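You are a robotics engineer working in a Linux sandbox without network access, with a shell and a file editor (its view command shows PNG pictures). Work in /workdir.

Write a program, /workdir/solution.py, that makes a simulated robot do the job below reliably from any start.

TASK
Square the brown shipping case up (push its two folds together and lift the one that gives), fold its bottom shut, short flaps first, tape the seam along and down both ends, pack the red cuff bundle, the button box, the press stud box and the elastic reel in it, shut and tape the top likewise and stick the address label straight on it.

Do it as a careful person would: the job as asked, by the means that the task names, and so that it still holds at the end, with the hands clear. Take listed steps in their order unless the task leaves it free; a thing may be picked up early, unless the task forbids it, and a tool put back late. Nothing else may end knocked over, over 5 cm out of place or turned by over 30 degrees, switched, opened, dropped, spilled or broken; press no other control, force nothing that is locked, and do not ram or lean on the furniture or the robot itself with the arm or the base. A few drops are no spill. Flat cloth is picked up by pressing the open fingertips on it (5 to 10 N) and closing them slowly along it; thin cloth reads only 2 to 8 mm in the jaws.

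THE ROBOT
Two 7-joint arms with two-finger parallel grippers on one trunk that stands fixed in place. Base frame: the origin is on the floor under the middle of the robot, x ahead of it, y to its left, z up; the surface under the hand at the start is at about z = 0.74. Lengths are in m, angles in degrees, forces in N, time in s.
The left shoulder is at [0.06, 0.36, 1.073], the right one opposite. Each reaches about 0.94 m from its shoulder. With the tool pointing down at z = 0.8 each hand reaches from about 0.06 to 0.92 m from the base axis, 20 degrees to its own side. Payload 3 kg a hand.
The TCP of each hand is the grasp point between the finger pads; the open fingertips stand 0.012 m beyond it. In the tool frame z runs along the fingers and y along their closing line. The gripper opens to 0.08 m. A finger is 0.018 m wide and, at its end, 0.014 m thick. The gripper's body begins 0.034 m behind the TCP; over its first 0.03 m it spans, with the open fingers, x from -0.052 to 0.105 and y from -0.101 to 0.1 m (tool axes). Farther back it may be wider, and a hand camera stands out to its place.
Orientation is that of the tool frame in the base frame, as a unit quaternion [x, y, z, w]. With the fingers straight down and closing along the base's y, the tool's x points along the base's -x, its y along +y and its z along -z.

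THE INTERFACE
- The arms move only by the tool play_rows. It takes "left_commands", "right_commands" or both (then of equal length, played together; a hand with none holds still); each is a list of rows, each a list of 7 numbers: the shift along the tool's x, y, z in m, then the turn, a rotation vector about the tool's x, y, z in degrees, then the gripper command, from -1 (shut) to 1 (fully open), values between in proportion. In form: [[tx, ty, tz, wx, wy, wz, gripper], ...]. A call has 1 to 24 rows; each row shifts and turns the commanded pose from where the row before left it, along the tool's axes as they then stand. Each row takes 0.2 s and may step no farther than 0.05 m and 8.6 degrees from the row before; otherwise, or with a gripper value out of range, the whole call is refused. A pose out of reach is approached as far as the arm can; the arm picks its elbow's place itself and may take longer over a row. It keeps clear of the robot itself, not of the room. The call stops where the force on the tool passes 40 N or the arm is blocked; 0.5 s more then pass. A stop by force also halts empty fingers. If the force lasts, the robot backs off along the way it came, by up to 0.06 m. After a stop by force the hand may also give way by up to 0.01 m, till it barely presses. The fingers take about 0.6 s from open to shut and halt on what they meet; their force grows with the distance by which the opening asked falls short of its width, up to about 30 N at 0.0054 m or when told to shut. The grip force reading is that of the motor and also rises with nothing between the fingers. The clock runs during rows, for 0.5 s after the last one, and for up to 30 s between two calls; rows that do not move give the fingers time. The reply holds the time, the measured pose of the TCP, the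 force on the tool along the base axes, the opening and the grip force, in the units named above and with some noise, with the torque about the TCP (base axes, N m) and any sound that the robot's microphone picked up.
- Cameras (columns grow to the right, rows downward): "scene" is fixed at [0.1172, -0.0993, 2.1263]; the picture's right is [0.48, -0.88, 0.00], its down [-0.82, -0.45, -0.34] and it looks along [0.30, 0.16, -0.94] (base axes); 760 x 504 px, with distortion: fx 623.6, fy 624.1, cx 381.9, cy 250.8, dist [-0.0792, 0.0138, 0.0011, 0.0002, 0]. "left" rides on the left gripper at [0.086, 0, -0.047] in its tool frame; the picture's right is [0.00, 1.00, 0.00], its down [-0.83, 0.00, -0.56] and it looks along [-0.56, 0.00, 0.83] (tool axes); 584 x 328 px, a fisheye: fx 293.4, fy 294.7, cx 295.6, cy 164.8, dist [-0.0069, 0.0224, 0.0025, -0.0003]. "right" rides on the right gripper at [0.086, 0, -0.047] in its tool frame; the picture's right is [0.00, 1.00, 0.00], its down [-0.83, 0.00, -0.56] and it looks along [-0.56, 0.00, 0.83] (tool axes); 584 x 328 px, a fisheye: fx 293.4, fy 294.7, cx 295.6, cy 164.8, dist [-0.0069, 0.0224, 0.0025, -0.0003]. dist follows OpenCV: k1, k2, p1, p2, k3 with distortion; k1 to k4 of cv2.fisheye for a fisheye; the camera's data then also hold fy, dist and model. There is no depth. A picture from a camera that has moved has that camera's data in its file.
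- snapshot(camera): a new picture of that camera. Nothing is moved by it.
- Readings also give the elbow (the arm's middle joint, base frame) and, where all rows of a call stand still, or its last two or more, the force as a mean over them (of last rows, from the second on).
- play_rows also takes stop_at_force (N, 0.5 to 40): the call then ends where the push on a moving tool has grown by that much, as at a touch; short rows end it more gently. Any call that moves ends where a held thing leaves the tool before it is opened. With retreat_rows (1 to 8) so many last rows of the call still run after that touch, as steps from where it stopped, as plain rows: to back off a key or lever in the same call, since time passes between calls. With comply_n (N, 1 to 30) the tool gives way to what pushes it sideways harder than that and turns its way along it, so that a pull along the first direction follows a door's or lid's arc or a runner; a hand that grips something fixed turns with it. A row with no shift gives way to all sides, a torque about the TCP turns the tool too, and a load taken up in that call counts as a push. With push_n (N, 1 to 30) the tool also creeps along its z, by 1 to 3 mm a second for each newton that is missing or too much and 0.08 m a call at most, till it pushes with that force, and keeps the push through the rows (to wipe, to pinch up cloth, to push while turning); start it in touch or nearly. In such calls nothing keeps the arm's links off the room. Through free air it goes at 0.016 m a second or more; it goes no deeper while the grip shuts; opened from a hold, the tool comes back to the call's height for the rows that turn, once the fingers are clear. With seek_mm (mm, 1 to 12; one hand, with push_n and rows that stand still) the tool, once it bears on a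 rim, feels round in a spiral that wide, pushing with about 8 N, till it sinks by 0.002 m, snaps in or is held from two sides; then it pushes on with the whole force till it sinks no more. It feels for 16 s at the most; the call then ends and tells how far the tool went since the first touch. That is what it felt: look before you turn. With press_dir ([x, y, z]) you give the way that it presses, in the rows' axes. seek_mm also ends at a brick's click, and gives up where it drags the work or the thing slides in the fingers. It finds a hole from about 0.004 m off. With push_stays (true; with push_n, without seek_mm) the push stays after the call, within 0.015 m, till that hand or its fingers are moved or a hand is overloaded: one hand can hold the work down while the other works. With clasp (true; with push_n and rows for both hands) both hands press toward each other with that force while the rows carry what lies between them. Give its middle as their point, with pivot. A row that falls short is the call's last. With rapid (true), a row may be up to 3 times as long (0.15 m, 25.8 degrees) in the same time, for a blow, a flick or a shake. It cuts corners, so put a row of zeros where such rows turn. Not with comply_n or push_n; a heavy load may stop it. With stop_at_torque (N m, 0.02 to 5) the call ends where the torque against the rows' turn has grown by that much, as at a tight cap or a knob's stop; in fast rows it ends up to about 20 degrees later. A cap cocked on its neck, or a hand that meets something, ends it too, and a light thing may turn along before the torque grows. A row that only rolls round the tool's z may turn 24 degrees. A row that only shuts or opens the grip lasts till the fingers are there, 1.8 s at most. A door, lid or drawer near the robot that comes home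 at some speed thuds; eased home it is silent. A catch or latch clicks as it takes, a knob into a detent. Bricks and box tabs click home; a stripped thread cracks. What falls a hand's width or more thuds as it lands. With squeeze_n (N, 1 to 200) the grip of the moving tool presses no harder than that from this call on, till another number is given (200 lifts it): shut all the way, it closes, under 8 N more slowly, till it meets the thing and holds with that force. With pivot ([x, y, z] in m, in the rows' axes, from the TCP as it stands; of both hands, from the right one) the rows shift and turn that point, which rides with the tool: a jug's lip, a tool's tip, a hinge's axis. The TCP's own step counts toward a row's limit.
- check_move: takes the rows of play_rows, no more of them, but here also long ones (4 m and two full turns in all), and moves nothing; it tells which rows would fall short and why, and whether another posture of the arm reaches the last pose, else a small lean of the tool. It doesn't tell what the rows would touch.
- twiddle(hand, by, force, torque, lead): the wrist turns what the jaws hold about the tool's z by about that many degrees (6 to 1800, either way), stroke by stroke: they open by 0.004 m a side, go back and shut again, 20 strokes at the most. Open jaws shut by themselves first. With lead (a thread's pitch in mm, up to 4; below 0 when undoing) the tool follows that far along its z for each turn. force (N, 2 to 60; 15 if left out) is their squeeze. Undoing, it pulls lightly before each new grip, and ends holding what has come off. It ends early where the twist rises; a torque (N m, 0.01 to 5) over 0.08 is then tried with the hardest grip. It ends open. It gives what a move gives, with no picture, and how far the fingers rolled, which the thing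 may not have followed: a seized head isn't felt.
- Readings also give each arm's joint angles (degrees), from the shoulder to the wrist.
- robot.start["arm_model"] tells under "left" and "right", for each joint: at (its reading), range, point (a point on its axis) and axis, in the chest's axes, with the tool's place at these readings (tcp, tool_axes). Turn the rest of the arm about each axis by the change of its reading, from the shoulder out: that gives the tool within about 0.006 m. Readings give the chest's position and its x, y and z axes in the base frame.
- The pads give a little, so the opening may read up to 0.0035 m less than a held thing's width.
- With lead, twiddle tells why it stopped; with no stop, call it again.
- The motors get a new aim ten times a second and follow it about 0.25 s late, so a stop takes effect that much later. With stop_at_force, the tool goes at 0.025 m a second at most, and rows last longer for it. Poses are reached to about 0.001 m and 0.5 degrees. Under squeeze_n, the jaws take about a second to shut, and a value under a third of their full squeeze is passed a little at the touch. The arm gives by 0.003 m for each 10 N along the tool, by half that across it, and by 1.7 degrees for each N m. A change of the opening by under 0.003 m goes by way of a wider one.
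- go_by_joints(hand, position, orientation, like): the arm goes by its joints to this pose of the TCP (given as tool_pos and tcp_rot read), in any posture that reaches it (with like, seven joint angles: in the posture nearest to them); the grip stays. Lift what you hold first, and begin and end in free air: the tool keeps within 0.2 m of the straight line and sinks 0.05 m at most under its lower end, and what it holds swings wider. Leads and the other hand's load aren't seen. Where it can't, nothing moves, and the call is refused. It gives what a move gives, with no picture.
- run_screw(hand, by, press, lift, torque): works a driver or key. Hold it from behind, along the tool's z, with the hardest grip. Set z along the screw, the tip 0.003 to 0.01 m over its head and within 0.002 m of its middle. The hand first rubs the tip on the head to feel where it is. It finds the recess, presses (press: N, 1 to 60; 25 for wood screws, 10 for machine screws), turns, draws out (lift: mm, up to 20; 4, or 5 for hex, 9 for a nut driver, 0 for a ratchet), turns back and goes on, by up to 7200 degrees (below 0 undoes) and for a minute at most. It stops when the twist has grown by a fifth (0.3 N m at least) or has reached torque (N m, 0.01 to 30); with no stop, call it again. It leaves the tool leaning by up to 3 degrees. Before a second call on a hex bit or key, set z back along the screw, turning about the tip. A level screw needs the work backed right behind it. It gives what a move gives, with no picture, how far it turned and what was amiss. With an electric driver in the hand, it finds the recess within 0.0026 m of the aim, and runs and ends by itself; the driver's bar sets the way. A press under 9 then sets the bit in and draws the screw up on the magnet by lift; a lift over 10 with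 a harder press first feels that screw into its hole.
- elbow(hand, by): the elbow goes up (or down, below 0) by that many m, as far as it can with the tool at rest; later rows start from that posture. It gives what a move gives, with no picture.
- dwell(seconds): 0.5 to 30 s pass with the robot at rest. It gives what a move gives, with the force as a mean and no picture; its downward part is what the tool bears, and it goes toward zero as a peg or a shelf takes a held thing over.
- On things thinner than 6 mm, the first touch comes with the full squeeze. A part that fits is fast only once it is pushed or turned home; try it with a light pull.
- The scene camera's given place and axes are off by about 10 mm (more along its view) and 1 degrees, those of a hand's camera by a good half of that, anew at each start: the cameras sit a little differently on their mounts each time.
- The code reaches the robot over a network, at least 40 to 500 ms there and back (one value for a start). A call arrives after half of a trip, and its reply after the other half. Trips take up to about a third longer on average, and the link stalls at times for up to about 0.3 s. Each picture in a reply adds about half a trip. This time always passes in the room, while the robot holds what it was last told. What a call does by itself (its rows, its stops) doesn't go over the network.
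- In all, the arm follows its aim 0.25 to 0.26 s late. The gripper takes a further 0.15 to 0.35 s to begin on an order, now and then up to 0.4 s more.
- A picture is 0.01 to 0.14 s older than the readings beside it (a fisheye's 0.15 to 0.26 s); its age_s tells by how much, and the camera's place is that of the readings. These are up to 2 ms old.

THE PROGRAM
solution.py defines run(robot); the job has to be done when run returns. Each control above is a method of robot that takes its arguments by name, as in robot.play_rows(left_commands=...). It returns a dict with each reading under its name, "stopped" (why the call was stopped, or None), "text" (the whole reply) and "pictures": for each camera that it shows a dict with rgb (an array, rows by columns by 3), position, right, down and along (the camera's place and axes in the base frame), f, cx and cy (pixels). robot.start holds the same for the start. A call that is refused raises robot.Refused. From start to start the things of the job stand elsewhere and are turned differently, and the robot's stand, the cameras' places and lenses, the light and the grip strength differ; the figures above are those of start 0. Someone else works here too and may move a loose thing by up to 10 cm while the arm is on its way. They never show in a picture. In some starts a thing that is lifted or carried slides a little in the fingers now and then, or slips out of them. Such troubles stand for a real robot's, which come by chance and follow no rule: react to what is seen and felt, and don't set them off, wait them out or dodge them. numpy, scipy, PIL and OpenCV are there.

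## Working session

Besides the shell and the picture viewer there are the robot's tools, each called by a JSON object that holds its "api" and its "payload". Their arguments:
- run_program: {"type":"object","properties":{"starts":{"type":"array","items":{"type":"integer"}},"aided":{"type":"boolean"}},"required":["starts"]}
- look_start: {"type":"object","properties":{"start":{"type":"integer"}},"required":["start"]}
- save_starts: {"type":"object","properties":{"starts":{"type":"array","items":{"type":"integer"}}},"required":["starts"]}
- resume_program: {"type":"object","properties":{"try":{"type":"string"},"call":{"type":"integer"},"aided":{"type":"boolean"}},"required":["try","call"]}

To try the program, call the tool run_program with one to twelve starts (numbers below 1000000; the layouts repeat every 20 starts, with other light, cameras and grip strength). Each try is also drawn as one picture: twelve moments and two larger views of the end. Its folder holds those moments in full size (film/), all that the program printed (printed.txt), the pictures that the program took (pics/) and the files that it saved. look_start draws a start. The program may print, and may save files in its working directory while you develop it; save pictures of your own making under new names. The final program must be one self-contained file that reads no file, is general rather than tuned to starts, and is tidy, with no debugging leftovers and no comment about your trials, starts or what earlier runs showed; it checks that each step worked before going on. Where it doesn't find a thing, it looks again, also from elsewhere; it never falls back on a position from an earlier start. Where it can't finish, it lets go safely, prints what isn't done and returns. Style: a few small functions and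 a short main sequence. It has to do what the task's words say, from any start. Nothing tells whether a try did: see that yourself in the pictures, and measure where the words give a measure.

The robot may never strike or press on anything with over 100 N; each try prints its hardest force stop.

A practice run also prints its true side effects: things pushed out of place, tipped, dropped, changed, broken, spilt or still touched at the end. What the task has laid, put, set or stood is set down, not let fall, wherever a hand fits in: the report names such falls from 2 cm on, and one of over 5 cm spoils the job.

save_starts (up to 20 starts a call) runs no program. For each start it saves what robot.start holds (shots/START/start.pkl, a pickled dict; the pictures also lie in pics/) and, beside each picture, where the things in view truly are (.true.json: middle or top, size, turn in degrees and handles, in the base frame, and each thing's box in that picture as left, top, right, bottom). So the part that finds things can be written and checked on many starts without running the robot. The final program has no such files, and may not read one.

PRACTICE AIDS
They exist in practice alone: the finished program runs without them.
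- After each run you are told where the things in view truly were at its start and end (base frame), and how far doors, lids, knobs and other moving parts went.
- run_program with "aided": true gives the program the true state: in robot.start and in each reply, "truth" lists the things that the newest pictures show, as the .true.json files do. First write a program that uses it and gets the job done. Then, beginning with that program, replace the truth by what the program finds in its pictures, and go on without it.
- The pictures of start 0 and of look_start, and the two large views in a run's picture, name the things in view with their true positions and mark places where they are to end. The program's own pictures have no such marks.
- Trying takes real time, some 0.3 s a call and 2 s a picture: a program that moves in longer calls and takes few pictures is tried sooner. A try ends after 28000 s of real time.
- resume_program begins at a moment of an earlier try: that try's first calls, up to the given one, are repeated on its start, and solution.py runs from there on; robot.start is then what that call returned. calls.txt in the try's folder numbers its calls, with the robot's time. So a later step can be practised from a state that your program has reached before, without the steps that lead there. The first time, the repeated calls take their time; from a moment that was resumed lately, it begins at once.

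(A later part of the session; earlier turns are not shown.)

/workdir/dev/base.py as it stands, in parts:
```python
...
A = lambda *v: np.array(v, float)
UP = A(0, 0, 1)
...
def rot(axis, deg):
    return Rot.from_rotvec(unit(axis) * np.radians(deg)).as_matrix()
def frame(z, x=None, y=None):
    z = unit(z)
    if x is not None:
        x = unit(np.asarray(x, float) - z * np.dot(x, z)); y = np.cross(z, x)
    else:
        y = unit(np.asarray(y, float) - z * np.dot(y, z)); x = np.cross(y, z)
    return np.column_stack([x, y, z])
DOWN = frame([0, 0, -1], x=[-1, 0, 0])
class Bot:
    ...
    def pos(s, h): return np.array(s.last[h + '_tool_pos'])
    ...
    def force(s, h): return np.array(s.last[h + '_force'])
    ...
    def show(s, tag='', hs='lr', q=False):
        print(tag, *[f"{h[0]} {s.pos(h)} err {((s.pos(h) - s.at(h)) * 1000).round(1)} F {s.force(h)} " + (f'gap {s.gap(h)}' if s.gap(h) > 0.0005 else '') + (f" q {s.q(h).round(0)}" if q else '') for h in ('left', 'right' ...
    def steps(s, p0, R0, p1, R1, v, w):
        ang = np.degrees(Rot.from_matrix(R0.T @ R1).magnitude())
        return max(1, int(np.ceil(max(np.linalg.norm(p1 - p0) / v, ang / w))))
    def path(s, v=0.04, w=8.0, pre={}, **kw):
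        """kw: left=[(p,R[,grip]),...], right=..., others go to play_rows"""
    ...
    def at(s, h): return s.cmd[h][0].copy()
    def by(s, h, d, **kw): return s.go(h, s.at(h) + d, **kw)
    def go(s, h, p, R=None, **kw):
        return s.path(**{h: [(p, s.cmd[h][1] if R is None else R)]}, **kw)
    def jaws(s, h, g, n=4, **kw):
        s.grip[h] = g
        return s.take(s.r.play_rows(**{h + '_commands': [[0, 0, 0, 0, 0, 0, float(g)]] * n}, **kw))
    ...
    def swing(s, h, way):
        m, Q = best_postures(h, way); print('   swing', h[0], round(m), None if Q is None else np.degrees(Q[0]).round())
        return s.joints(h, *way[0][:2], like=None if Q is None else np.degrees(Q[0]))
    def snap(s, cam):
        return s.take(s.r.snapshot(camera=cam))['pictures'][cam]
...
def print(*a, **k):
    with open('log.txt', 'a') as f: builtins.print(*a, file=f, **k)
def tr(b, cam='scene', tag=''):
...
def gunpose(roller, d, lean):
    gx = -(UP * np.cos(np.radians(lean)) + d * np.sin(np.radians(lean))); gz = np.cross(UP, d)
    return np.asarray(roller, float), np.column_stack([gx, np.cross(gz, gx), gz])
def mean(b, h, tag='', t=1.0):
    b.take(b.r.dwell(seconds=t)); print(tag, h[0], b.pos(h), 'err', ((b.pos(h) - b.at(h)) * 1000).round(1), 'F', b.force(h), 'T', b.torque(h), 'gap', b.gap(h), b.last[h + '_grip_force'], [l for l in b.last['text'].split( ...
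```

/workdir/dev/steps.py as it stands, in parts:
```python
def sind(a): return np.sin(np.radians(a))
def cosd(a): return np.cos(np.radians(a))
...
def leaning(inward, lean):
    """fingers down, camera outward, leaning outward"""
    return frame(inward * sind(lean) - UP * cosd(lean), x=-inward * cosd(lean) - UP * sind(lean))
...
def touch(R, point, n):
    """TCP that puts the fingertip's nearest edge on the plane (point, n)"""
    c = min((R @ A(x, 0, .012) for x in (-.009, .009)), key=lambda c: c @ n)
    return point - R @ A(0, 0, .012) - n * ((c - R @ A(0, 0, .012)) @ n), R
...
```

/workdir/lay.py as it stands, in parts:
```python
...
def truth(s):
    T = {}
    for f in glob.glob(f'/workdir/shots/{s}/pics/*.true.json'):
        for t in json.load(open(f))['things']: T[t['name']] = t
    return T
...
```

```bash
cd /workdir && ./lg 1 200; tail -1 runs/019_start15/calls.txt
```

```text
in l [0.5899 0.0948 0.9869] err [-1.9 -0.1  0.7] F [-0.4  0.   0.6]  r [ 0.5707 -0.0289  0.985 ] err [-1.5  0.  -1.2] F [-0.6  0.   0.4]  
5 F -1.6 0.1 | 3.8 -0.5 None  case [0.568, -0.043, 0.866] yaw -9.0 tilt 90; fbof=-7.2 babof=-7.6 lbof=62.5 baw=93.8 rbof=64.1
15 F -5.9 1.6 | 7.2 0.1 None  case [0.568, -0.043, 0.866] yaw -9.0 tilt 90; fbof=-13.7 babof=-13.9 lbof=62.5 baw=93.8 rbof=64.1
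30 F -4.7 2.4 | 6.7 2.0 None  case [0.566, -0.051, 0.866] yaw -9.0 tilt 90; fbof=-21.1 babof=-35.1 baw=94 lbof=62.5 rbof=64.1 ftf=1.7
45 F -3.6 2.7 | 5.0 2.1 None  case [0.566, -0.052, 0.866] yaw -9.0 tilt 90; fbof=-37.2 babof=-48.7 baw=93.7 lbof=62.4 rbof=64.1 ftf=2.1
60 F -4.7 1.3 | 4.1 4.4 None  case [0.566, -0.051, 0.866] yaw -9.0 tilt 90; fbof=-56.3 babof=-62.9 baw=94 lbof=62.4 rbof=64.1 ftf=1.8
75 F -3.4 1.8 | 4.3 4.4 None  case [0.566, -0.052, 0.866] yaw -9.0 tilt 90; fbof=-72.9 babof=-76.4 baw=94.1 lbof=62.4 rbof=64.1 ftf=2.1
90 F -1.4 3.0 | 3.8 3.8 None  case [0.567, -0.053, 0.866] yaw -9.0 tilt 90; fbof=-90.9 babof=-89.2 baw=94.3 lbof=62.4 rbof=64.1 ftf=2.3
105 F -1.8 3.0 | 1.9 7.2 None  case [0.566, -0.053, 0.866] yaw -9.0 tilt 90; fbof=-108.2 babof=-101.4 baw=94.5 lbof=62.4 ftf=2.6 rbof=64
80 F 0.0 1.9 | -0.8 1.9 None  case [0.564, -0.052, 0.866] yaw -8.0 tilt 90; fbof=-81.2 babof=-81.2 baw=96.6 lbof=62.4 rbof=64 ftf=1.7
60 F -1.5 1.3 | 0.7 -0.4 None  case [0.544, -0.048, 0.866] yaw -6.0 tilt 90; fbof=-59.2 babof=-64.6 baw=108.4 lbof=62.4 rbof=64
30 F 0.2 0.0 | 0.6 -0.5 None  case [0.543, -0.051, 0.866] yaw -5.0 tilt 90; babof=-56.3 fbof=-59.1 lbof=62.4 baw=109.3 rbof=63.5
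  case [0.543, -0.051, 0.866] yaw -5.0 tilt 90; babof=-56.3 fbof=-59.1 lbof=62.4 rbof=63.5 baw=109.3
0.22 F [-1.2  1.3  4.3] None  case [0.544, -0.051, 0.866] yaw -5.0 tilt 90; babof=-56.3 rbof=64.7 lbof=64.3 baw=109 fbof=-59.1
0.2 F [-2.5 -0.8 25.3] None  case [0.554, -0.048, 0.866] yaw -5.0 tilt 90; rbof=69.9 babof=-56.3 lbof=70 baw=105.2 fbof=-59.1 batf=5
  case [0.555, -0.05, 0.866] yaw -5.0 tilt 90; babof=-56.2 rbof=64.3 lbof=62.6 baw=104.7 fbof=-59
  case [0.562, -0.049, 0.866] yaw -5.0 tilt 90; rbof=72.8 lbof=72.6 babof=-56.2 baw=102.5 fbof=-59 batf=4.3
held r [0.5844 0.0471 0.9416] err [ 0.1 -0.7  1.6] F [ 0.7 -1.   8. ] T [-0.11 -0.19 -0.16] gap 0.08 0.1 []
  case [0.565, -0.046, 0.866] yaw -2.0 tilt 90; lbof=62.6 rbof=64.3 babof=-56.1 baw=104.9 fbof=-58.9
  case [0.565, -0.046, 0.866] yaw -2.0 tilt 90; lbof=62.6 rbof=64.3 babof=-56.1 baw=104.9 fbof=-58.9
203 345.3 s snapshot
```

```bash
cd /workdir
cat >> dev/steps.py <<'E'
def flap_pose(P, o, reach, zh, a, r, lean, side=1, off=0):
    """fingertip on a flap at angle a (inward +), r from hinge; side 1 = outer face, -1 = inner face"""
    d = UP * cosd(a) - o * sind(a); n = (o * cosd(a) + UP * sind(a)) * side
    return touch(leaning(-o, lean), P + o * reach + UP * zh + d * r + n * (.00175 + off), n)
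def fs(b, ax): return f"F {b.force('left') @ ax:.1f} {b.force('left')[2]} | {b.force('right') @ ax:.1f} {b.force('right')[2]} {(b.last['stopped'] or '')[:40]}"
def tip_pose(P, o, reach, zh, a, lean, off=0):
    """finger's inner face against the flap's edge"""
    R = leaning(-o, lean); e = P + o * reach + UP * zh + (UP * cosd(a) - o * sind(a)) * .0755
    return e + R @ A(.009 + off, 0, .006), R
E
cat > dev/e10.py <<'E'
def run(robot):
    b = Bot(robot)
    b.go('left', A(0.5, 0.4, 1.1), DOWN)
    P = A(0.58, 0.0, 0.74); u = rot(UP, -78) @ A(1, 0, 0); v = np.cross(UP, u)
    z = b.at('right')[2]; R = frame(-UP, x=u)
    g = P + v * 0.0768 - u * 0.04; g[2] = z
    b.path(right=[(b.at('right') + UP * 0.02, b.cmd['right'][1]), (g + UP * 0.02, R), (g, R)], v=0.02, w=4)
    B = P + v * 0.075 - u * 0.11
    def tip(a, off=0):
        w = -(u * cosd(a) + v * sind(a)); m = -u * sind(a) + v * cosd(a)
        return B + w * 0.125 + m * (0.0215 + off) + UP * 0.16, leaning(rot(UP, max(0, a - 90) * 0.8 + 5) @ u, 60)
    b.grip['left'] = -1
    p, R = tip(15, 0.015)
    b.path(left=[(p - u * 0.07 + UP * 0.1, R), (p - u * 0.07, R), (p, R)], v=0.03); b.show('pusher', q=True)
    a0 = 15
    for a in (129, 75):
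        b.path(left=[tip(x) for x in np.linspace(a0, a, 12)], v=0.01); a0 = a; mean(b, 'left', a, 1); tr(b)
    b.by('left', -u * 0.06 + UP * .15); tr(b)
    b.swing('left', [(A(.5, .42, 1.12), DOWN)])
    P = A(.55, .0, .74); u = rot(UP, -45) @ A(1, 0, 0); v = np.cross(UP, u)
    g2 = P + v * 0.0768 - u * 0.04; g2[2] = z; R2 = frame(-UP, x=u)
    b.path(right=[(g + UP * .01, b.cmd['right'][1]), (g2 + UP * .01, R2), (g2, R2)], v=.02, w=4); tr(b)
    b.jaws('right', -0.3); b.by('right', UP * 0.1); tr(b)
    b.grip = dict(left=-1, right=-1)
    side = dict(right=-v, left=v)
    sp = lambda o, a, r=.058, off=0: flap_pose(P, o, .07675, .1765, a, r, 12, -1, off)
    for h, o in side.items(): b.swing(h, [(sp(o, 0, .16)[0] + o * .06, sp(o, 0)[1]), sp(o, 0), sp(o, -105)])
    b.path(**{h: [sp(o, 0, .11, .008), sp(o, 0, .058, .008)] for h, o in side.items()}, v=.02); b.show('in')
    b.path(**{h: [sp(o, a) for a in range(0, -106, -15)] for h, o in side.items()}, v=.008); tr(b, tag=fs(b, v))
    b.path(**{h: [sp(o, a) for a in (-80, -60, -40)] + [(sp(o, -40)[0] + UP * .12 + o * .1, sp(o, 0)[1])] for h, o in side.items()}, v=.012); tr(b)
    side = dict(right=u, left=-u)
    rr = lambda a: np.interp(a, [0, 45, 140], [.06, .06, .032])
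    sh = lambda o, a, off=0: flap_pose(P, o, .11175, .173, a, rr(a), 25, 1, off)
    for h, o in side.items(): b.swing(h, [(sh(o, 0, .03)[0] + UP * .1, sh(o, 0)[1]), sh(o, 0), sh(o, 90), sh(o, 140)])
    b.path(**{h: [sh(o, 0, .02)] for h, o in side.items()}, v=.02); b.show('in')
    a0 = 0
    for a in (30, 60, 90, 120, 55, 120, 55, 135, 60, 135, 60, 150, 60):
        b.path(**{h: [sh(o, x) for x in np.linspace(a0, a, 6)] for h, o in side.items()}, v=.006)
        st = b.last['stopped']
        if a == 135 and a0 == 60: b.r.dwell(seconds=30)
        a0 = a; tr(b, tag=f'{a} ' + fs(b, u))
        if st: return
    b.path(**{h: [(sh(o, 60)[0] + UP * .12 + o * .1, sh(o, 0)[1])] for h, o in side.items()}); tr(b)
E
cat dev/base.py dev/ik.py dev/steps.py dev/e10.py > solution.py
```

```text
(no output)
```

{"api": "resume_program", "payload": {"try": "runs/014_start15", "call": 29, "aided": true}}

```text
start 15: the program ran to its end; ended at 200 s after 57 calls; force stops 0; side effects: none; picture: runs/020_start15/film.png
truly, at the start (base frame, m): brown shipping case middle [0.522, 0.045, 0.742], turned -101.0 degrees; red cuff bundle middle [0.52, 0.424, 0.762], turned 75.0 degrees; brown shipping case inside top [0.478, 0.053, 0.818], turned -101.0 degrees; button box middle [0.642, 0.388, 0.762], turned 159.0 degrees; press stud box middle [0.666, 0.469, 0.764], turned 167.0 degrees; elastic reel middle [0.537, 0.509, 0.766], turned 73.0 degrees; address label middle [0.853, -0.194, 0.815], turned -78.0 degrees; brown shipping case back bottom flap middle [0.407, -0.086, 0.751], turned to 0.0 degrees (shut 90.0, open 0.0); brown shipping case right bottom flap middle [0.404, -0.121, 0.744], turned to -0.0 degrees (shut 90.0, open 0.0); brown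 shipping case back wall middle [0.494, -0.102, 0.751], turned to 178.0 degrees (shut 90.0, open 0.0); brown shipping case right wall middle [0.487, -0.137, 0.744], turned to 2.0 degrees (shut 90.0, open 0.0); brown shipping case front bottom flap middle [0.435, 0.062, 0.742], turned to 0.0 degrees (shut 90.0, open 0.0); brown shipping case left bottom flap middle [0.445, 0.095, 0.748], turned to 0.0 degrees (shut 90.0, open 0.0); brown shipping case left wall middle [0.529, 0.08, 0.748], turned to 2.0 degrees (shut 90.0, open 0.0); brown shipping case back top flap middle [0.581, -0.119, 0.751], turned to 0.0 degrees (shut 90.0, open 0.0); grey trims tray middle [0.587, 0.448, 0.748], turned 73.0 degrees
truly, at the end (base frame, m): brown shipping case middle [0.497, -0.05, 0.866], turned -46.0 degrees; red cuff bundle middle [0.52, 0.424, 0.762], turned 75.0 degrees; brown shipping case inside top [0.552, 0.003, 0.911], turned -46.0 degrees; button box middle [0.642, 0.388, 0.762], turned 159.0 degrees; press stud box middle [0.666, 0.469, 0.764], turned 167.0 degrees; elastic reel middle [0.537, 0.509, 0.766], turned 73.0 degrees; address label middle [0.853, -0.194, 0.815], turned -78.0 degrees; brown shipping case right bottom flap middle [0.605, -0.051, 0.917], turned to 84.2 degrees (shut 90.0, open 0.0); brown shipping case left bottom flap middle [0.502, 0.055, 0.918], turned to 83.4 degrees (shut 90.0, open 0.0); brown shipping case right wall middle [0.631, -0.079, 0.866], turned to 88.5 degrees (shut 90.0, open 0.0); brown shipping case left wall middle [0.477, 0.083, 0.866], turned to 88.5 degrees (shut 90.0, open 0.0); brown shipping case front bottom flap middle [0.475, -0.071, 0.941], turned to -51.9 degrees (shut 90.0, open 0.0); brown shipping case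 back bottom flap middle [0.633, 0.075, 0.94], turned to -52.9 degrees (shut 90.0, open 0.0); brown shipping case back wall middle [0.611, 0.053, 0.866], turned to 91.5 degrees (shut 90.0, open 0.0); brown shipping case right top flap middle [0.631, -0.079, 0.782], turned to 0.7 degrees (shut 90.0, open 0.0); brown shipping case left top flap middle [0.476, 0.083, 0.782], turned to -1.2 degrees (shut 90.0, open 0.0)
truly, parts that move: brown shipping case back bottom flap turns from 90 (shut) to 0 (open) degrees: 0 at the start, -103.5 to 0.2 on the way, -52.9 at the end; brown shipping case right bottom flap turns from 90 (shut) to 0 (open) degrees: -0 at the start, -0.3 to 147.1 on the way, 84.2 at the end; brown shipping case back wall turns from 90 (shut) to 0 (open) degrees: 178 at the start, 51.8 to 178 on the way, 91.5 at the end; brown shipping case right wall turns from 90 (shut) to 0 (open) degrees: 2 at the start, 2 to 128.2 on the way, 88.5 at the end; brown shipping case front bottom flap turns from 90 (shut) to 0 (open) degrees: 0 at the start, -101.6 to 0 on the way, -51.9 at the end; brown shipping case left bottom flap turns from 90 (shut) to 0 (open) degrees: 0 at the start, 0 to 145.6 on the way, 83.4 at the end; brown shipping case left wall turns from 90 (shut) to 0 (open) degrees: 2 at the start, 2 to 128.2 on the way, 88.5 at the end; brown shipping case back top flap turns from 90 (shut) to 0 (open) degrees: 0 at the start, -0.4 to 1 on the way, 0.6 at the end
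```

```bash
cd /workdir && ./lg 1 200; tail -1 runs/020_start15/calls.txt
```

```text
pusher l [0.6069 0.2519 0.9003] err [0.6 0.8 0.3] F [ 0.8 -0.6  1. ]  q [  17.   20.  -20.  129.   89.   63. -143.] r [0.6476 0.0549 0.9794] err [ 0.8 -0.2  0.3] F [-0.1  0.  -0.5] gap 0.0033 q [ 13. 
129 l [0.5353 0.0411 0.8996] err [ 0.2  1.5 -0.4] F [-0.6  2.2 -0.1] T [-0.02  0.    0.01] gap 0.0 17.3 []
  case [0.557, -0.097, 0.867] yaw -77.0 tilt 90; lw=128.2
75 l [0.507  0.1523 0.8999] err [ 0.2  1.1 -0.1] F [-1.1  0.4  0.5] T [ 0.   -0.02  0.  ] gap 0.0 17.8 []
  case [0.504, -0.009, 0.867] yaw -78.0 tilt 90; lw=89.2
  case [0.503, -0.001, 0.867] yaw -78.0 tilt 90; baw=94
   swing l 42 [ -3. -20.  -5. 132.  -2.  67.  -6.]
  case [0.473, -0.028, 0.867] yaw -45.0 tilt 90; baw=101
  case [0.473, -0.028, 0.866] yaw -45.0 tilt 90; baw=101
   swing r 24 [ 33. -18.   0. 139.   3.  47. -14.]
   swing l 69 [  23.   19.   -2.   90.   12.   76. -117.]
in l [0.5934 0.0418 0.987 ] err [ 0.5 -1.1  0.8] F [-0.3 -0.6 -0.1]  r [ 0.5051 -0.0424  0.9866] err [-2.   0.5  0.4] F [0.1 0.1 0.5]  
F -2.3 6.5 | 2.5 4.2   case [0.481, -0.03, 0.866] yaw -50.0 tilt 90; babof=-103.5 fbof=-101.6 baw=92.1
  case [0.481, -0.03, 0.866] yaw -50.0 tilt 90; babof=-52.9 fbof=-51.9 baw=92.5
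   swing r 69 [  21.   26.   -6.   81.   24.   87. -124.]
   swing l 20 [ 31. -27.   2. 153.  12.  31. -21.]
in l [0.4466 0.1053 0.9844] err [0.4 1.5 0.5] F [0.  0.4 0.3]  r [ 0.6535 -0.1035  0.9842] err [-0.3  0.3  0.3] F [0.6 0.9 1. ]  
30 F -4.9 0.1 | 4.9 -0.3   case [0.502, -0.054, 0.868] yaw -49.0 tilt 90; rbof=31.4 lbof=26.4 lw=94.2 fbof=-51.8 babof=-52.8
60 F 0.1 3.9 | -0.2 3.4   case [0.502, -0.054, 0.866] yaw -49.0 tilt 90; lbof=55.8 rbof=61.2 lw=94.1 fbof=-51.8 babof=-52.8
90 F 2.8 7.2 | -3.8 8.1   case [0.502, -0.054, 0.866] yaw -49.0 tilt 90; lbof=84.5 rbof=84.6 lw=93.2 fbof=-51.8 babof=-52.8
120 F 4.5 4.5 | -3.1 3.3   case [0.501, -0.054, 0.866] yaw -49.0 tilt 90; rbof=113 lbof=117.7 lw=92.3 fbof=-51.8 babof=-52.8
55 F 0.2 0.1 | 0.6 -0.4   case [0.497, -0.05, 0.866] yaw -48.0 tilt 90; rbof=58.9 lbof=61.6 lw=89.8 fbof=-51.7 babof=-52.7
120 F 4.6 3.0 | -4.3 3.0   case [0.497, -0.05, 0.866] yaw -48.0 tilt 90; rbof=116.9 lbof=118.3 lw=89 fbof=-51.7 babof=-52.7
55 F 0.7 -0.1 | 0.7 -0.3   case [0.496, -0.049, 0.866] yaw -48.0 tilt 90; rbof=63.4 lbof=65.3 lw=88.5 fbof=-51.7 babof=-52.7
135 F 7.1 3.7 | -4.9 1.8   case [0.496, -0.049, 0.866] yaw -47.0 tilt 90; rbof=130.8 lbof=130.9 rw=87.9 fbof=-55.2 babof=-52.7
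60 F -0.1 -0.6 | 0.3 -0.4   case [0.496, -0.048, 0.866] yaw -47.0 tilt 90; lbof=71.6 rbof=70.4 lw=87.6 fbof=-51.9 babof=-52.7
135 F 6.7 4.4 | -5.5 1.1   case [0.495, -0.048, 0.866] yaw -47.0 tilt 90; rbof=132.7 lbof=131.6 rw=87.4 fbof=-53.5 babof=-52.7
60 F -0.5 0.0 | 0.4 -0.4   case [0.495, -0.049, 0.866] yaw -47.0 tilt 90; lbof=79.5 rbof=80.2 lw=87.4 fbof=-51.9 babof=-52.7
150 F 4.9 3.8 | -4.9 1.3   case [0.495, -0.048, 0.866] yaw -46.0 tilt 90; rbof=147.1 lbof=145.6 rw=87.2 fbof=-59.7 babof=-55.4
60 F -0.2 -0.2 | -0.5 0.2   case [0.497, -0.05, 0.866] yaw -46.0 tilt 90; lbof=83.4 rbof=84.2 lw=88.5 fbof=-51.9 babof=-52.9
  case [0.497, -0.05, 0.866] yaw -46.0 tilt 90; rbof=84.2 lbof=83.4 rw=88.5 fbof=-51.9 babof=-52.9
86 199.8 s snapshot
```

```bash
cd /workdir
cat > dev/e11.py <<'E'
def run(robot):
    b = Bot(robot)
    P = A(.552, .003, .74); u = rot(UP, -46) @ A(1, 0, 0); v = np.cross(UP, u)
    side = dict(right=-v, left=v); b.grip = dict(left=1, right=1)
    tp = lambda o, a, off=0: tip_pose(P, o, .07675, .1765, a, 30, off)
    fp = lambda o, a: flap_pose(P, o, .07675, .1765, a, np.interp(a, [0, 45, 90], [.066, .06, .043]), 33)
    for h, o in side.items(): b.swing(h, [(tp(o, -58, .025)[0] + UP * .1, tp(o, 0)[1]), tp(o, -58, .025), fp(o, 0), fp(o, 90)])
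    b.path(**{h: [tp(o, -58, .025)] for h, o in side.items()}, v=.02); b.show('in')
    for W in ([(tp, -52), (tp, -40), (tp, -25)], [(tp, -10), (fp, 0), (fp, 10)], [(fp, 20)], [(fp, 30)], [(fp, 45)], [(fp, 60), (fp, 75)], [(fp, 85)], [(fp, 90)], [(fp, 94)]):
        b.path(**{h: [f(o, a) for f, a in W] for h, o in side.items()}, v=.005, stop_at_force=20)
        st = b.last['stopped']; tr(b, tag=f'{W[-1][1]} ' + fs(b, v))
        if st: return
    b.r.dwell(seconds=30); b.r.dwell(seconds=30); tr(b, tag=fs(b, v))
    b.path(**{h: [fp(o, a) for a in (75, 60, 45, 30)] for h, o in side.items()}, v=.008); tr(b, tag=fs(b, v))
    b.path(**{h: [(fp(o, 30)[0] + UP * .1 + o * .15, fp(o, 0)[1])] for h, o in side.items()}); tr(b)
E
cat dev/base.py dev/ik.py dev/steps.py dev/e11.py > solution.py
```

```text
(no output)
```

{"api": "resume_program", "payload": {"try": "runs/020_start15", "call": 86, "aided": true}}

```text
start 15: the program ran to its end; ended at 293 s after 28 calls; force stops 0; side effects: none; picture: runs/021_start15/film.png
truly, at the start (base frame, m): brown shipping case middle [0.522, 0.045, 0.742], turned -101.0 degrees; red cuff bundle middle [0.52, 0.424, 0.762], turned 75.0 degrees; brown shipping case inside top [0.478, 0.053, 0.818], turned -101.0 degrees; button box middle [0.642, 0.388, 0.762], turned 159.0 degrees; press stud box middle [0.666, 0.469, 0.764], turned 167.0 degrees; elastic reel middle [0.537, 0.509, 0.766], turned 73.0 degrees; address label middle [0.853, -0.194, 0.815], turned -78.0 degrees; brown shipping case back bottom flap middle [0.407, -0.086, 0.751], turned to 0.0 degrees (shut 90.0, open 0.0); brown shipping case right bottom flap middle [0.404, -0.121, 0.744], turned to -0.0 degrees (shut 90.0, open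 0.0); brown shipping case back wall middle [0.494, -0.102, 0.751], turned to 178.0 degrees (shut 90.0, open 0.0); brown shipping case right wall middle [0.487, -0.137, 0.744], turned to 2.0 degrees (shut 90.0, open 0.0); brown shipping case front bottom flap middle [0.435, 0.062, 0.742], turned to 0.0 degrees (shut 90.0, open 0.0); brown shipping case left bottom flap middle [0.445, 0.095, 0.748], turned to 0.0 degrees (shut 90.0, open 0.0); brown shipping case left wall middle [0.529, 0.08, 0.748], turned to 2.0 degrees (shut 90.0, open 0.0); brown shipping case back top flap middle [0.581, -0.119, 0.751], turned to 0.0 degrees (shut 90.0, open 0.0); grey trims tray middle [0.587, 0.448, 0.748], turned 73.0 degrees
truly, at the end (base frame, m): brown shipping case middle [0.477, -0.062, 0.866], turned -46.0 degrees; red cuff bundle middle [0.52, 0.424, 0.762], turned 75.0 degrees; brown shipping case inside top [0.532, -0.008, 0.911], turned -46.0 degrees; button box middle [0.642, 0.388, 0.762], turned 159.0 degrees; press stud box middle [0.666, 0.469, 0.764], turned 167.0 degrees; elastic reel middle [0.537, 0.509, 0.766], turned 73.0 degrees; address label middle [0.853, -0.194, 0.815], turned -78.0 degrees; brown shipping case front bottom flap middle [0.459, -0.079, 0.947], turned to -39.4 degrees (shut 90.0, open 0.0); brown shipping case back bottom flap middle [0.588, 0.037, 0.955], turned to 6.4 degrees (shut 90.0, open 0.0); brown shipping case left bottom flap middle [0.482, 0.041, 0.918], turned to 83.5 degrees (shut 90.0, open 0.0); brown shipping case right bottom flap middle [0.586, -0.063, 0.914], turned to 89.6 degrees (shut 90.0, open 0.0); brown shipping case back wall middle [0.592, 0.04, 0.866], turned to 92.6 degrees (shut 90.0, open 0.0); brown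 shipping case right wall middle [0.612, -0.091, 0.866], turned to 87.4 degrees (shut 90.0, open 0.0); brown shipping case left wall middle [0.456, 0.07, 0.866], turned to 87.4 degrees (shut 90.0, open 0.0); brown shipping case front top flap middle [0.477, -0.061, 0.778], turned to 1.5 degrees (shut 90.0, open 0.0); shipping case leaflet middle [0.911, 0.192, 0.873], turned -92.0 degrees
truly, parts that move: brown shipping case back bottom flap turns from 90 (shut) to 0 (open) degrees: 0 at the start, -103.3 to 49.9 on the way, 6.4 at the end; brown shipping case right bottom flap turns from 90 (shut) to 0 (open) degrees: -0 at the start, -0.3 to 145.2 on the way, 89.6 at the end; brown shipping case back wall turns from 90 (shut) to 0 (open) degrees: 178 at the start, 51.9 to 178 on the way, 92.6 at the end; brown shipping case right wall turns from 90 (shut) to 0 (open) degrees: 2 at the start, 2 to 93.7 on the way, 87.4 at the end; brown shipping case front bottom flap turns from 90 (shut) to 0 (open) degrees: 0 at the start, -102.2 to 0 on the way, -39.4 at the end; brown shipping case left bottom flap turns from 90 (shut) to 0 (open) degrees: 0 at the start, 0 to 147.2 on the way, 83.5 at the end; brown shipping case left wall turns from 90 (shut) to 0 (open) degrees: 2 at the start, 2 to 128.2 on the way, 87.4 at the end; brown shipping case back top flap turns from 90 (shut) to 0 (open) degrees: 0 at the start, -0.4 to 12 on the way, 0.9 at the end
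```

```bash
cd /workdir && ./lg 1 200; tail -1 runs/021_start15/calls.txt; cat dev/e4.py; cat k3.py
```

```text
   swing r 14 [  1. -29.  37. 157.  54.  24. -51.]
   swing l 62 [  16.   31.   -2.   79.   26.   87. -128.]
in l [0.6735 0.1175 0.9351] err [ 1.2 -1.7  0.8] F [0.3 0.3 1.1] gap 0.0803 r [ 0.432  -0.1142  0.9357] err [ 0.3 -1.   1.4] F [ 0.4 -0.6  0.1] gap 0.08 
-25 F 1.8 -0.7 | -1.0 0.1   case [0.49, -0.054, 0.881] yaw -46.0 tilt 93; fbof=-28.4 babof=-26.4 baw=93.4 lbof=84 rbof=83.1
10 F 4.5 0.8 | -3.3 -0.8   case [0.495, -0.051, 0.907] yaw -46.0 tilt 106; fbof=-17.9 babof=29.3 lbof=83.9 rbof=84.6 baw=90.3
20 F 4.7 -0.1 | -4.0 -0.5   case [0.507, -0.034, 0.901] yaw -45.0 tilt 101; fbof=-17.9 babof=49.9 lbof=86.1 rbof=87.7 baw=91
30 F 0.6 -0.6 | -0.1 0.4   case [0.513, -0.027, 0.907] yaw -46.0 tilt 108; fbof=-35.1 babof=6.4 rbof=85.4 lbof=84 baw=92.2 batf=1.9
45 F 0.6 0.0 | 0.6 -0.5   case [0.518, -0.022, 0.911] yaw -46.0 tilt 110; fbof=-37.5 rbof=85.4 lbof=83.9 babof=6.1 baw=92.3 batf=2
75 F 1.8 2.9 | -5.0 5.4   case [0.525, -0.017, 0.902] yaw -46.0 tilt 108; fbof=-43.7 rbof=90.6 lbof=90.6 babof=19 baw=91.9 batf=11.5
85 F 0.7 3.6 | -3.5 4.2   case [0.525, -0.016, 0.899] yaw -46.0 tilt 106; fbof=-45 rbof=95.5 lbof=95.1 babof=21.5 baw=92.1 batf=11.9
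90 F -0.0 3.6 | -3.3 4.7   case [0.525, -0.016, 0.899] yaw -46.0 tilt 106; fbof=-46 rbof=97.7 lbof=97.1 babof=21.8 baw=92.3 batf=12
94 F 2.5 4.4 | -6.6 7.7   case [0.525, -0.016, 0.899] yaw -46.0 tilt 106; fbof=-47 rbof=100 lbof=99.2 babof=23 baw=92.3 batf=12
F 2.5 4.4 | -6.6 7.7   case [0.525, -0.016, 0.898] yaw -46.0 tilt 106; fbof=-47 rbof=100.1 lbof=99.3 babof=23.1 baw=92.4 batf=12
F 0.2 0.4 | 1.3 -0.1   case [0.52, -0.02, 0.9] yaw -46.0 tilt 104; fbof=-39.7 babof=6.6 rbof=89.6 lbof=83.8 baw=92.6
  case [0.477, -0.062, 0.866] yaw -46.0 tilt 90; fbof=-39.4 babof=6.4 lbof=83.5 rbof=89.6 baw=92.6
114 292.7 s snapshot
def gun(b, cam='scene'):
    b.truth.pop('red tape gun', None); b.snap(cam); G = b.truth.get('red tape gun')
    if G: print('   gun', {k: v for k, v in G.items() if k not in ('name', 'box')}, 'in tool', (b.R('right').T @ (np.array(G['centre']) - b.pos('right'))).round(4))
    for n in b.truth:
        if 'tape' in n and n != 'red tape gun': print('   ', b.truth[n])
def run(robot):
    b = Bot(robot)
    C = b.truth['brown shipping case']; c = np.array(C['centre']); c[2] = 0.74
    u = rot(UP, C['yaw']) @ A(1, 0, 0); v = np.cross(UP, u)
    b.go('right', A(0.58, -0.42, 1.0), DOWN); b.snap('right')
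    G = b.truth['red tape gun']; print(G)
    Rw = rot(UP, G['yaw']); roller = np.array(G['centre']) + Rw @ A(0.139, -0.059, 0)
    b.grip['right'] = -1
    b.go('right', roller + Rw @ A(-0.22, 0.042, 0.04), Rw @ DOWN)
    b.by('right', -UP * 0.03, stop_at_force=3, v=0.003); print('handle top', b.pos('right')[2] - 0.0125)
    b.by('right', UP * 0.03); b.grip['right'] = 0.3
    pg = A(-0.178, 0.042, -0.004); Rg = DOWN
    b.go('right', roller + Rw @ pg + UP * 0.06, Rw @ Rg)
    b.by('right', -UP * 0.06, v=0.005, stop_at_force=4); mean(b, 'right', 'at'); gun(b)
    b.go('right', roller + Rw @ pg)
    b.jaws('right', -1, 8); mean(b, 'right', 'gripped'); gun(b)
    b.by('right', UP * 0.1, v=0.01); mean(b, 'right', 'lifted', 3); gun(b)
    b.by('right', UP * 0.15, v=0.02); mean(b, 'right', 'lifted', 3); gun(b)
    d = -v
    def tool(p, lean):
        p, Gm = gunpose(p, d, lean); return p + Gm @ pg, Gm @ Rg
    s0 = c + u * 0.1 + v * 0.10 + UP * 0.0245
    b.path(right=[tool(s0 + UP * 0.1, 0)], w=4); mean(b, 'right', 'upright', 2); b.show(q=True); gun(b)
    b.go('left', *b.look('left', s0 + d * 0.04, u + 0.5 * d * 1 - UP * 0.55, 0.2, -UP + u * 0.0)) if 0 else None
    b.go('left', *b.look('left', s0 + d * 0.04 + UP * 0.01, u + 0.25 * d - UP * 0.7, 0.2, UP))
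    b.path(right=[tool(s0 + UP * 0.02, 0)], v=0.02); gun(b, 'left')
    b.by('right', -UP * 0.04, stop_at_force=4, v=0.004); mean(b, 'right', 'touch'); print('exp', tool(s0, 0)[0])
    for k in (0.002, 0.003, 0.003):
        b.by('right', -UP * k); mean(b, 'right', 'press')
        b.by('right', d * 0.03, v=0.004); b.show('draw', 'r'); mean(b, 'right', 'draw'); gun(b, 'left')
    b.by('right', UP * 0.03, v=0.004); b.show('up', 'r'); mean(b, 'right', 'up'); gun(b, 'left'); gun(b)
src = open('/workdir/aik.py').read().split("if __name__")[0]; exec(src)
pg = A(-0.18, 0.036, -0.004)
def tapepath(c, d, top, Rg=DOWN, a0=-5, a1=52):
    W = [(-.125, top - .055, a0), (-.125, top, a0), (-.113, top + .012, a0), (-.05, top + .012, 5), (0.04, top + .012, 10), (.113, top + .012, 25), (.125, top, a1 - 5), (.125, top - .05, a1), (.125, top - .05, 30)]
    out = []
    for s, z, lean in W:
        p, G = gunpose(c + d * s + UP * z, d, lean); out.append((p + G @ pg, G @ Rg))
    return out
GR = {'tail 0': DOWN, 'tail 12': rot(A(0, 1, 0), -12) @ DOWN, 'nose 22': rot(A(0, 1, 0), -22) @ rot(UP, 180) @ DOWN}
if __name__ == '__main__':
 for name, Rg in GR.items():
  print(name, Rg[:, 2])
  for th in (-30, -15, 0, 15, 30, 45, 60, 75, 90, 110):
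    d = A(-cosd(th), sind(th), 0); s = f'{th:4d}'
    for c in ((.44, 0), (.52, -.18), (.52, .1), (.6, 0), (.68, -.08)):
        for top in (.105, .178):
            m, Q = dp('right', dense(tapepath(A(*c, .74), d, top, Rg), 0.03, 8), n=150); s += f' {m:4.0f}'
            if c == (.6, 0) and top == .105: q = Q
    print(s, np.degrees(q[0]).round(), np.degrees(q[-4]).round())
```

```bash
cd /workdir
cat >> dev/steps.py <<'E'
def fold_pose(P, o, reach, zh, a, last, r_last, lean_last):
    if a > 0:
        return flap_pose(P, o, reach, zh, a, np.interp(a, [0, last], [.0595, r_last]), np.interp(a, [0, 60], [0, lean_last]))
    depth = np.interp(a, [-55, 0], [.009, .016])
    return P + o * (reach - .0755 * sind(a) + .00175 * cosd(a) + .009) + UP * (zh + .0755 * cosd(a) - depth + .012), leaning(-o, 0)
E
cat > dev/e11.py <<'E'
def run(robot):
    b = Bot(robot)
    P = A(.552, .003, .74); u = rot(UP, -46) @ A(1, 0, 0); v = np.cross(UP, u)
    side = dict(right=-v, left=v); b.grip = dict(left=1, right=1)
    fp = lambda o, a: fold_pose(P, o, .07675, .1765, a, 90, .043, 33)
    for h, o in side.items(): b.swing(h, [(fp(o, -58)[0] + UP * .1 + o * .02, fp(o, 0)[1]), fp(o, -58), fp(o, 0), fp(o, 60), fp(o, 90)])
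    b.path(**{h: [(fp(o, -58)[0] + o * .02, fp(o, 0)[1])] for h, o in side.items()}, v=.02); b.show('in')
    for W in ([-58, -50, -40, -30], [-20, -10, 0], [10, 20], [30], [45], [60, 75], [85], [90], [94]):
        b.path(**{h: [fp(o, a) for a in W] for h, o in side.items()}, v=.005, stop_at_force=20)
        st = b.last['stopped']; tr(b, tag=f'{W[-1]} ' + fs(b, v))
        if st: return
    b.r.dwell(seconds=30); b.r.dwell(seconds=30); tr(b, tag=fs(b, v))
    b.path(**{h: [fp(o, a) for a in (75, 60, 45, 30)] for h, o in side.items()}, v=.008); tr(b, tag=fs(b, v))
    b.path(**{h: [(fp(o, 30)[0] + UP * .1 + o * .1, fp(o, 0)[1])] for h, o in side.items()}); tr(b)
E
cat dev/base.py dev/ik.py dev/steps.py dev/e11.py > solution.py
```

```text
(no output)
```

{"api": "resume_program", "payload": {"try": "runs/020_start15", "call": 86, "aided": true}}

```text
start 15: the program ran to its end; ended at 292 s after 28 calls; force stops 0; side effects: none; picture: runs/022_start15/film.png
truly, at the start (base frame, m): brown shipping case middle [0.522, 0.045, 0.742], turned -101.0 degrees; red cuff bundle middle [0.52, 0.424, 0.762], turned 75.0 degrees; brown shipping case inside top [0.478, 0.053, 0.818], turned -101.0 degrees; button box middle [0.642, 0.388, 0.762], turned 159.0 degrees; press stud box middle [0.666, 0.469, 0.764], turned 167.0 degrees; elastic reel middle [0.537, 0.509, 0.766], turned 73.0 degrees; address label middle [0.853, -0.194, 0.815], turned -78.0 degrees; brown shipping case back bottom flap middle [0.407, -0.086, 0.751], turned to 0.0 degrees (shut 90.0, open 0.0); brown shipping case right bottom flap middle [0.404, -0.121, 0.744], turned to -0.0 degrees (shut 90.0, open 0.0); brown shipping case back wall middle [0.494, -0.102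, 0.751], turned to 178.0 degrees (shut 90.0, open 0.0); brown shipping case right wall middle [0.487, -0.137, 0.744], turned to 2.0 degrees (shut 90.0, open 0.0); brown shipping case front bottom flap middle [0.435, 0.062, 0.742], turned to 0.0 degrees (shut 90.0, open 0.0); brown shipping case left bottom flap middle [0.445, 0.095, 0.748], turned to 0.0 degrees (shut 90.0, open 0.0); brown shipping case left wall middle [0.529, 0.08, 0.748], turned to 2.0 degrees (shut 90.0, open 0.0); brown shipping case back top flap middle [0.581, -0.119, 0.751], turned to 0.0 degrees (shut 90.0, open 0.0); grey trims tray middle [0.587, 0.448, 0.748], turned 73.0 degrees
truly, at the end (base frame, m): brown shipping case middle [0.498, -0.051, 0.866], turned -46.0 degrees; red cuff bundle middle [0.52, 0.424, 0.762], turned 75.0 degrees; brown shipping case inside top [0.553, 0.002, 0.911], turned -46.0 degrees; button box middle [0.642, 0.388, 0.762], turned 159.0 degrees; press stud box middle [0.666, 0.469, 0.764], turned 167.0 degrees; elastic reel middle [0.537, 0.509, 0.766], turned 73.0 degrees; address label middle [0.853, -0.194, 0.815], turned -78.0 degrees; brown shipping case front bottom flap middle [0.518, -0.032, 0.943], turned to 48.1 degrees (shut 90.0, open 0.0); brown shipping case back bottom flap middle [0.589, 0.035, 0.943], turned to 48.3 degrees (shut 90.0, open 0.0); brown shipping case back wall middle [0.61, 0.054, 0.866], turned to 90.5 degrees (shut 90.0, open 0.0); brown shipping case left bottom flap middle [0.503, 0.055, 0.915], turned to 87.2 degrees (shut 90.0, open 0.0); brown shipping case right bottom flap middle [0.605, -0.051, 0.915], turned to 87.2 degrees (shut 90.0, open 0.0); brown shipping case left wall middle [0.476, 0.082, 0.866],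 turned to 89.5 degrees (shut 90.0, open 0.0); brown shipping case right wall middle [0.631, -0.079, 0.866], turned to 89.5 degrees (shut 90.0, open 0.0); brown shipping case front top flap middle [0.498, -0.051, 0.778], turned to 0.7 degrees (shut 90.0, open 0.0); brown shipping case back top flap middle [0.609, 0.054, 0.778], turned to 0.7 degrees (shut 90.0, open 0.0)
truly, parts that move: brown shipping case back bottom flap turns from 90 (shut) to 0 (open) degrees: 0 at the start, -52.8 to 90.3 on the way, 48.3 at the end; brown shipping case right bottom flap turns from 90 (shut) to 0 (open) degrees: -0 at the start, -0 to 90 on the way, 87.2 at the end; brown shipping case back wall turns from 90 (shut) to 0 (open) degrees: 178 at the start, 90.1 to 178 on the way, 90.5 at the end; brown shipping case right wall turns from 90 (shut) to 0 (open) degrees: 2 at the start, 2 to 89.9 on the way, 89.5 at the end; brown shipping case front bottom flap turns from 90 (shut) to 0 (open) degrees: 0 at the start, -52.1 to 89.6 on the way, 48.1 at the end; brown shipping case left bottom flap turns from 90 (shut) to 0 (open) degrees: 0 at the start, 0 to 90 on the way, 87.2 at the end; brown shipping case left wall turns from 90 (shut) to 0 (open) degrees: 2 at the start, 2 to 89.9 on the way, 89.5 at the end; brown shipping case back top flap turns from 90 (shut) to 0 (open) degrees: 0 at the start, 0 to 0.9 on the way, 0.7 at the end
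```

```bash
cd /workdir && ./lg 1 200; tail -1 runs/022_start15/calls.txt
```

```text
   swing r 31 [ 22. -18.  11. 139.   4.  58. -14.]
   swing l 68 [  15.   20.    7.   93.   -3.   67. -113.]
in l [0.6749 0.1205 0.9594] err [ 0.1 -1.1 -0.1] F [0.  0.2 0.9] gap 0.0803 r [ 0.4293 -0.1165  0.959 ] err [ 0.1 -0.9 -0.5] F [ 0.3 -0.7  0.2] gap 0.08 
-30 F 1.7 1.2 | -1.3 1.4   case [0.494, -0.051, 0.866] yaw -46.0 tilt 90; fbof=-27.9 babof=-32.7 baw=93.2 lbof=84 rbof=83.2
0 F 2.3 0.9 | -1.5 0.2   case [0.495, -0.051, 0.867] yaw -46.0 tilt 90; babof=-1.7 baw=92.5 lbof=84.3 rbof=83.2
20 F 2.5 0.6 | -1.6 0.6   case [0.497, -0.052, 0.866] yaw -46.0 tilt 90; fbof=20.6 babof=19.3 baw=90.8 lbof=84 rbof=83.7
30 F 3.3 -0.3 | -3.0 1.9   case [0.498, -0.052, 0.866] yaw -46.0 tilt 90; fbof=30.3 babof=29.6 lbof=84.5 baw=90.1 rbof=84.4
45 F 1.3 2.5 | -2.2 3.4   case [0.498, -0.052, 0.866] yaw -46.0 tilt 90; fbof=45.1 babof=45.1 lbof=86.5 rbof=86.5 baw=90.1
75 F -2.1 7.5 | 2.3 8.0   case [0.498, -0.052, 0.866] yaw -46.0 tilt 90; babof=71.8 fbof=72.9 lbof=88.6 baw=90.1 rbof=88.6
85 F -3.3 6.7 | 4.5 8.0   case [0.498, -0.052, 0.866] yaw -46.0 tilt 90; babof=82.1 fbof=81.1 baw=90.1 lbof=89.2 rbof=89.2
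90 F -4.0 7.9 | 3.4 7.1   case [0.498, -0.052, 0.866] yaw -46.0 tilt 90; babof=87.4 fbof=85.7 baw=90.1 lbof=89.5 rbof=89.5
94 F -3.8 10.1 | 3.4 7.3   case [0.498, -0.052, 0.866] yaw -46.0 tilt 90; babof=90.3 fbof=88.7 baw=90.1 lbof=90 rbof=90
F -3.8 10.1 | 3.4 7.3   case [0.499, -0.052, 0.866] yaw -46.0 tilt 90; babof=90.3 fbof=89.6 baw=90.2 lbof=90 rbof=90
F 0.4 -0.1 | 0.0 0.2   case [0.498, -0.051, 0.866] yaw -46.0 tilt 90; fbof=48.1 babof=48.3 lbof=87.2 baw=90.5 rbof=87.2
  case [0.498, -0.051, 0.866] yaw -46.0 tilt 90; fbof=48.1 babof=48.3 baw=90.5 lbof=87.2 rbof=87.2
114 291.9 s snapshot
```

```bash
cd /workdir
cat >> dev/steps.py <<'E'
def gun(b, cam='scene', tag=''):
    b.truth = {}; b.snap(cam); s = ''
    G = b.truth.get('red tape gun')
    if G: s += f" gun in tool {(b.R('right').T @ (np.array(G['centre']) - b.pos('right'))).round(3)}"
    for n, t in b.truth.items():
        if 'tape' in n and n != 'red tape gun': s += str(t)
        if n == 'brown shipping case': s += f" case {t['centre']} {t['yaw']} {t['tilt']}"
        if n.endswith(('front bottom flap', 'back bottom flap')): s += f" {t['now']}"
    print(tag, s)
def said(b): return [l for l in b.last['text'].split('\n') if ':' not in l[:22] or 'sound' in l or 'hear' in l]
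E
cat > dev/e12.py <<'E'
def run(robot):
    b = Bot(robot)
    P = A(.553, .002, .74); u = rot(UP, -46) @ A(1, 0, 0); v = np.cross(UP, u); d = -u; top = .1783
    b.swing('left', [(A(.5, .42, 1.12), DOWN)])
    Rw = rot(UP, 27); roller = A(.606, -.364, .769) + Rw @ A(0.139, -0.059, 0)
    Rg = rot(A(0, 1, 0), -22) @ rot(UP, 180) @ DOWN; pg = A(-.184, .042, -.004)
    g = roller + Rw @ pg; b.grip['right'] = .3
    b.swing('right', [(g + UP * .3, Rw @ Rg), (g, Rw @ Rg)])
    b.go('right', g + UP * .03); b.by('right', -UP * .04, v=.005, stop_at_force=4); mean(b, 'right', 'at'); print(g); gun(b)
    pg[2] += b.pos('right')[2] - g[2]
    b.jaws('right', -1, 8); mean(b, 'right', 'gripped'); gun(b)
    b.by('right', UP * .1, v=.01); mean(b, 'right', 'lifted', 3); gun(b)
    b.by('right', UP * .25, v=.03); mean(b, 'right', 'lifted', 3); gun(b)
    pg = A(-.187, .036, pg[2])
    def tool(s, z, lean):
        p, G = gunpose(P + d * s + UP * z, d, lean); return p + G @ pg, G @ Rg
    e = .1135 + .012
    W = [(-e - .04, top + .03, -5), (-e - .02, top - .05, -5), (-e, top, -5), (-.05, top + .012, 10), (.1, top + .012, 20), (e, top, 47), (e, top - .05, 52), (e, top - .05, 30)]
    b.swing('right', [tool(*w) for w in W]); mean(b, 'right', 'upright', 2); gun(b)
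    b.go('right', *tool(*W[1])); gun(b)
    RL = leaning(u, 20); hp = touch(RL, P + d * .065 + UP * top, UP)[0]; b.grip['left'] = .75
    b.swing('left', [(hp + UP * .16, RL), (hp, RL)])
    b.go('left', hp + UP * .05); b.go('left', hp - UP * .005, v=.005); mean(b, 'left', 'hold'); gun(b)
    b.by('left', -UP * .003); mean(b, 'left', 'hold'); gun(b)
    b.go('right', *tool(-e + .015, top - .05, -5), v=.003, stop_at_force=2.5); mean(b, 'right', 'wall'); print((b.pos('right') - tool(-e, top - .05, -5)[0]) @ d); gun(b)
E
cat dev/base.py dev/ik.py dev/steps.py dev/e12.py > solution.py
```

```text
(no output)
```

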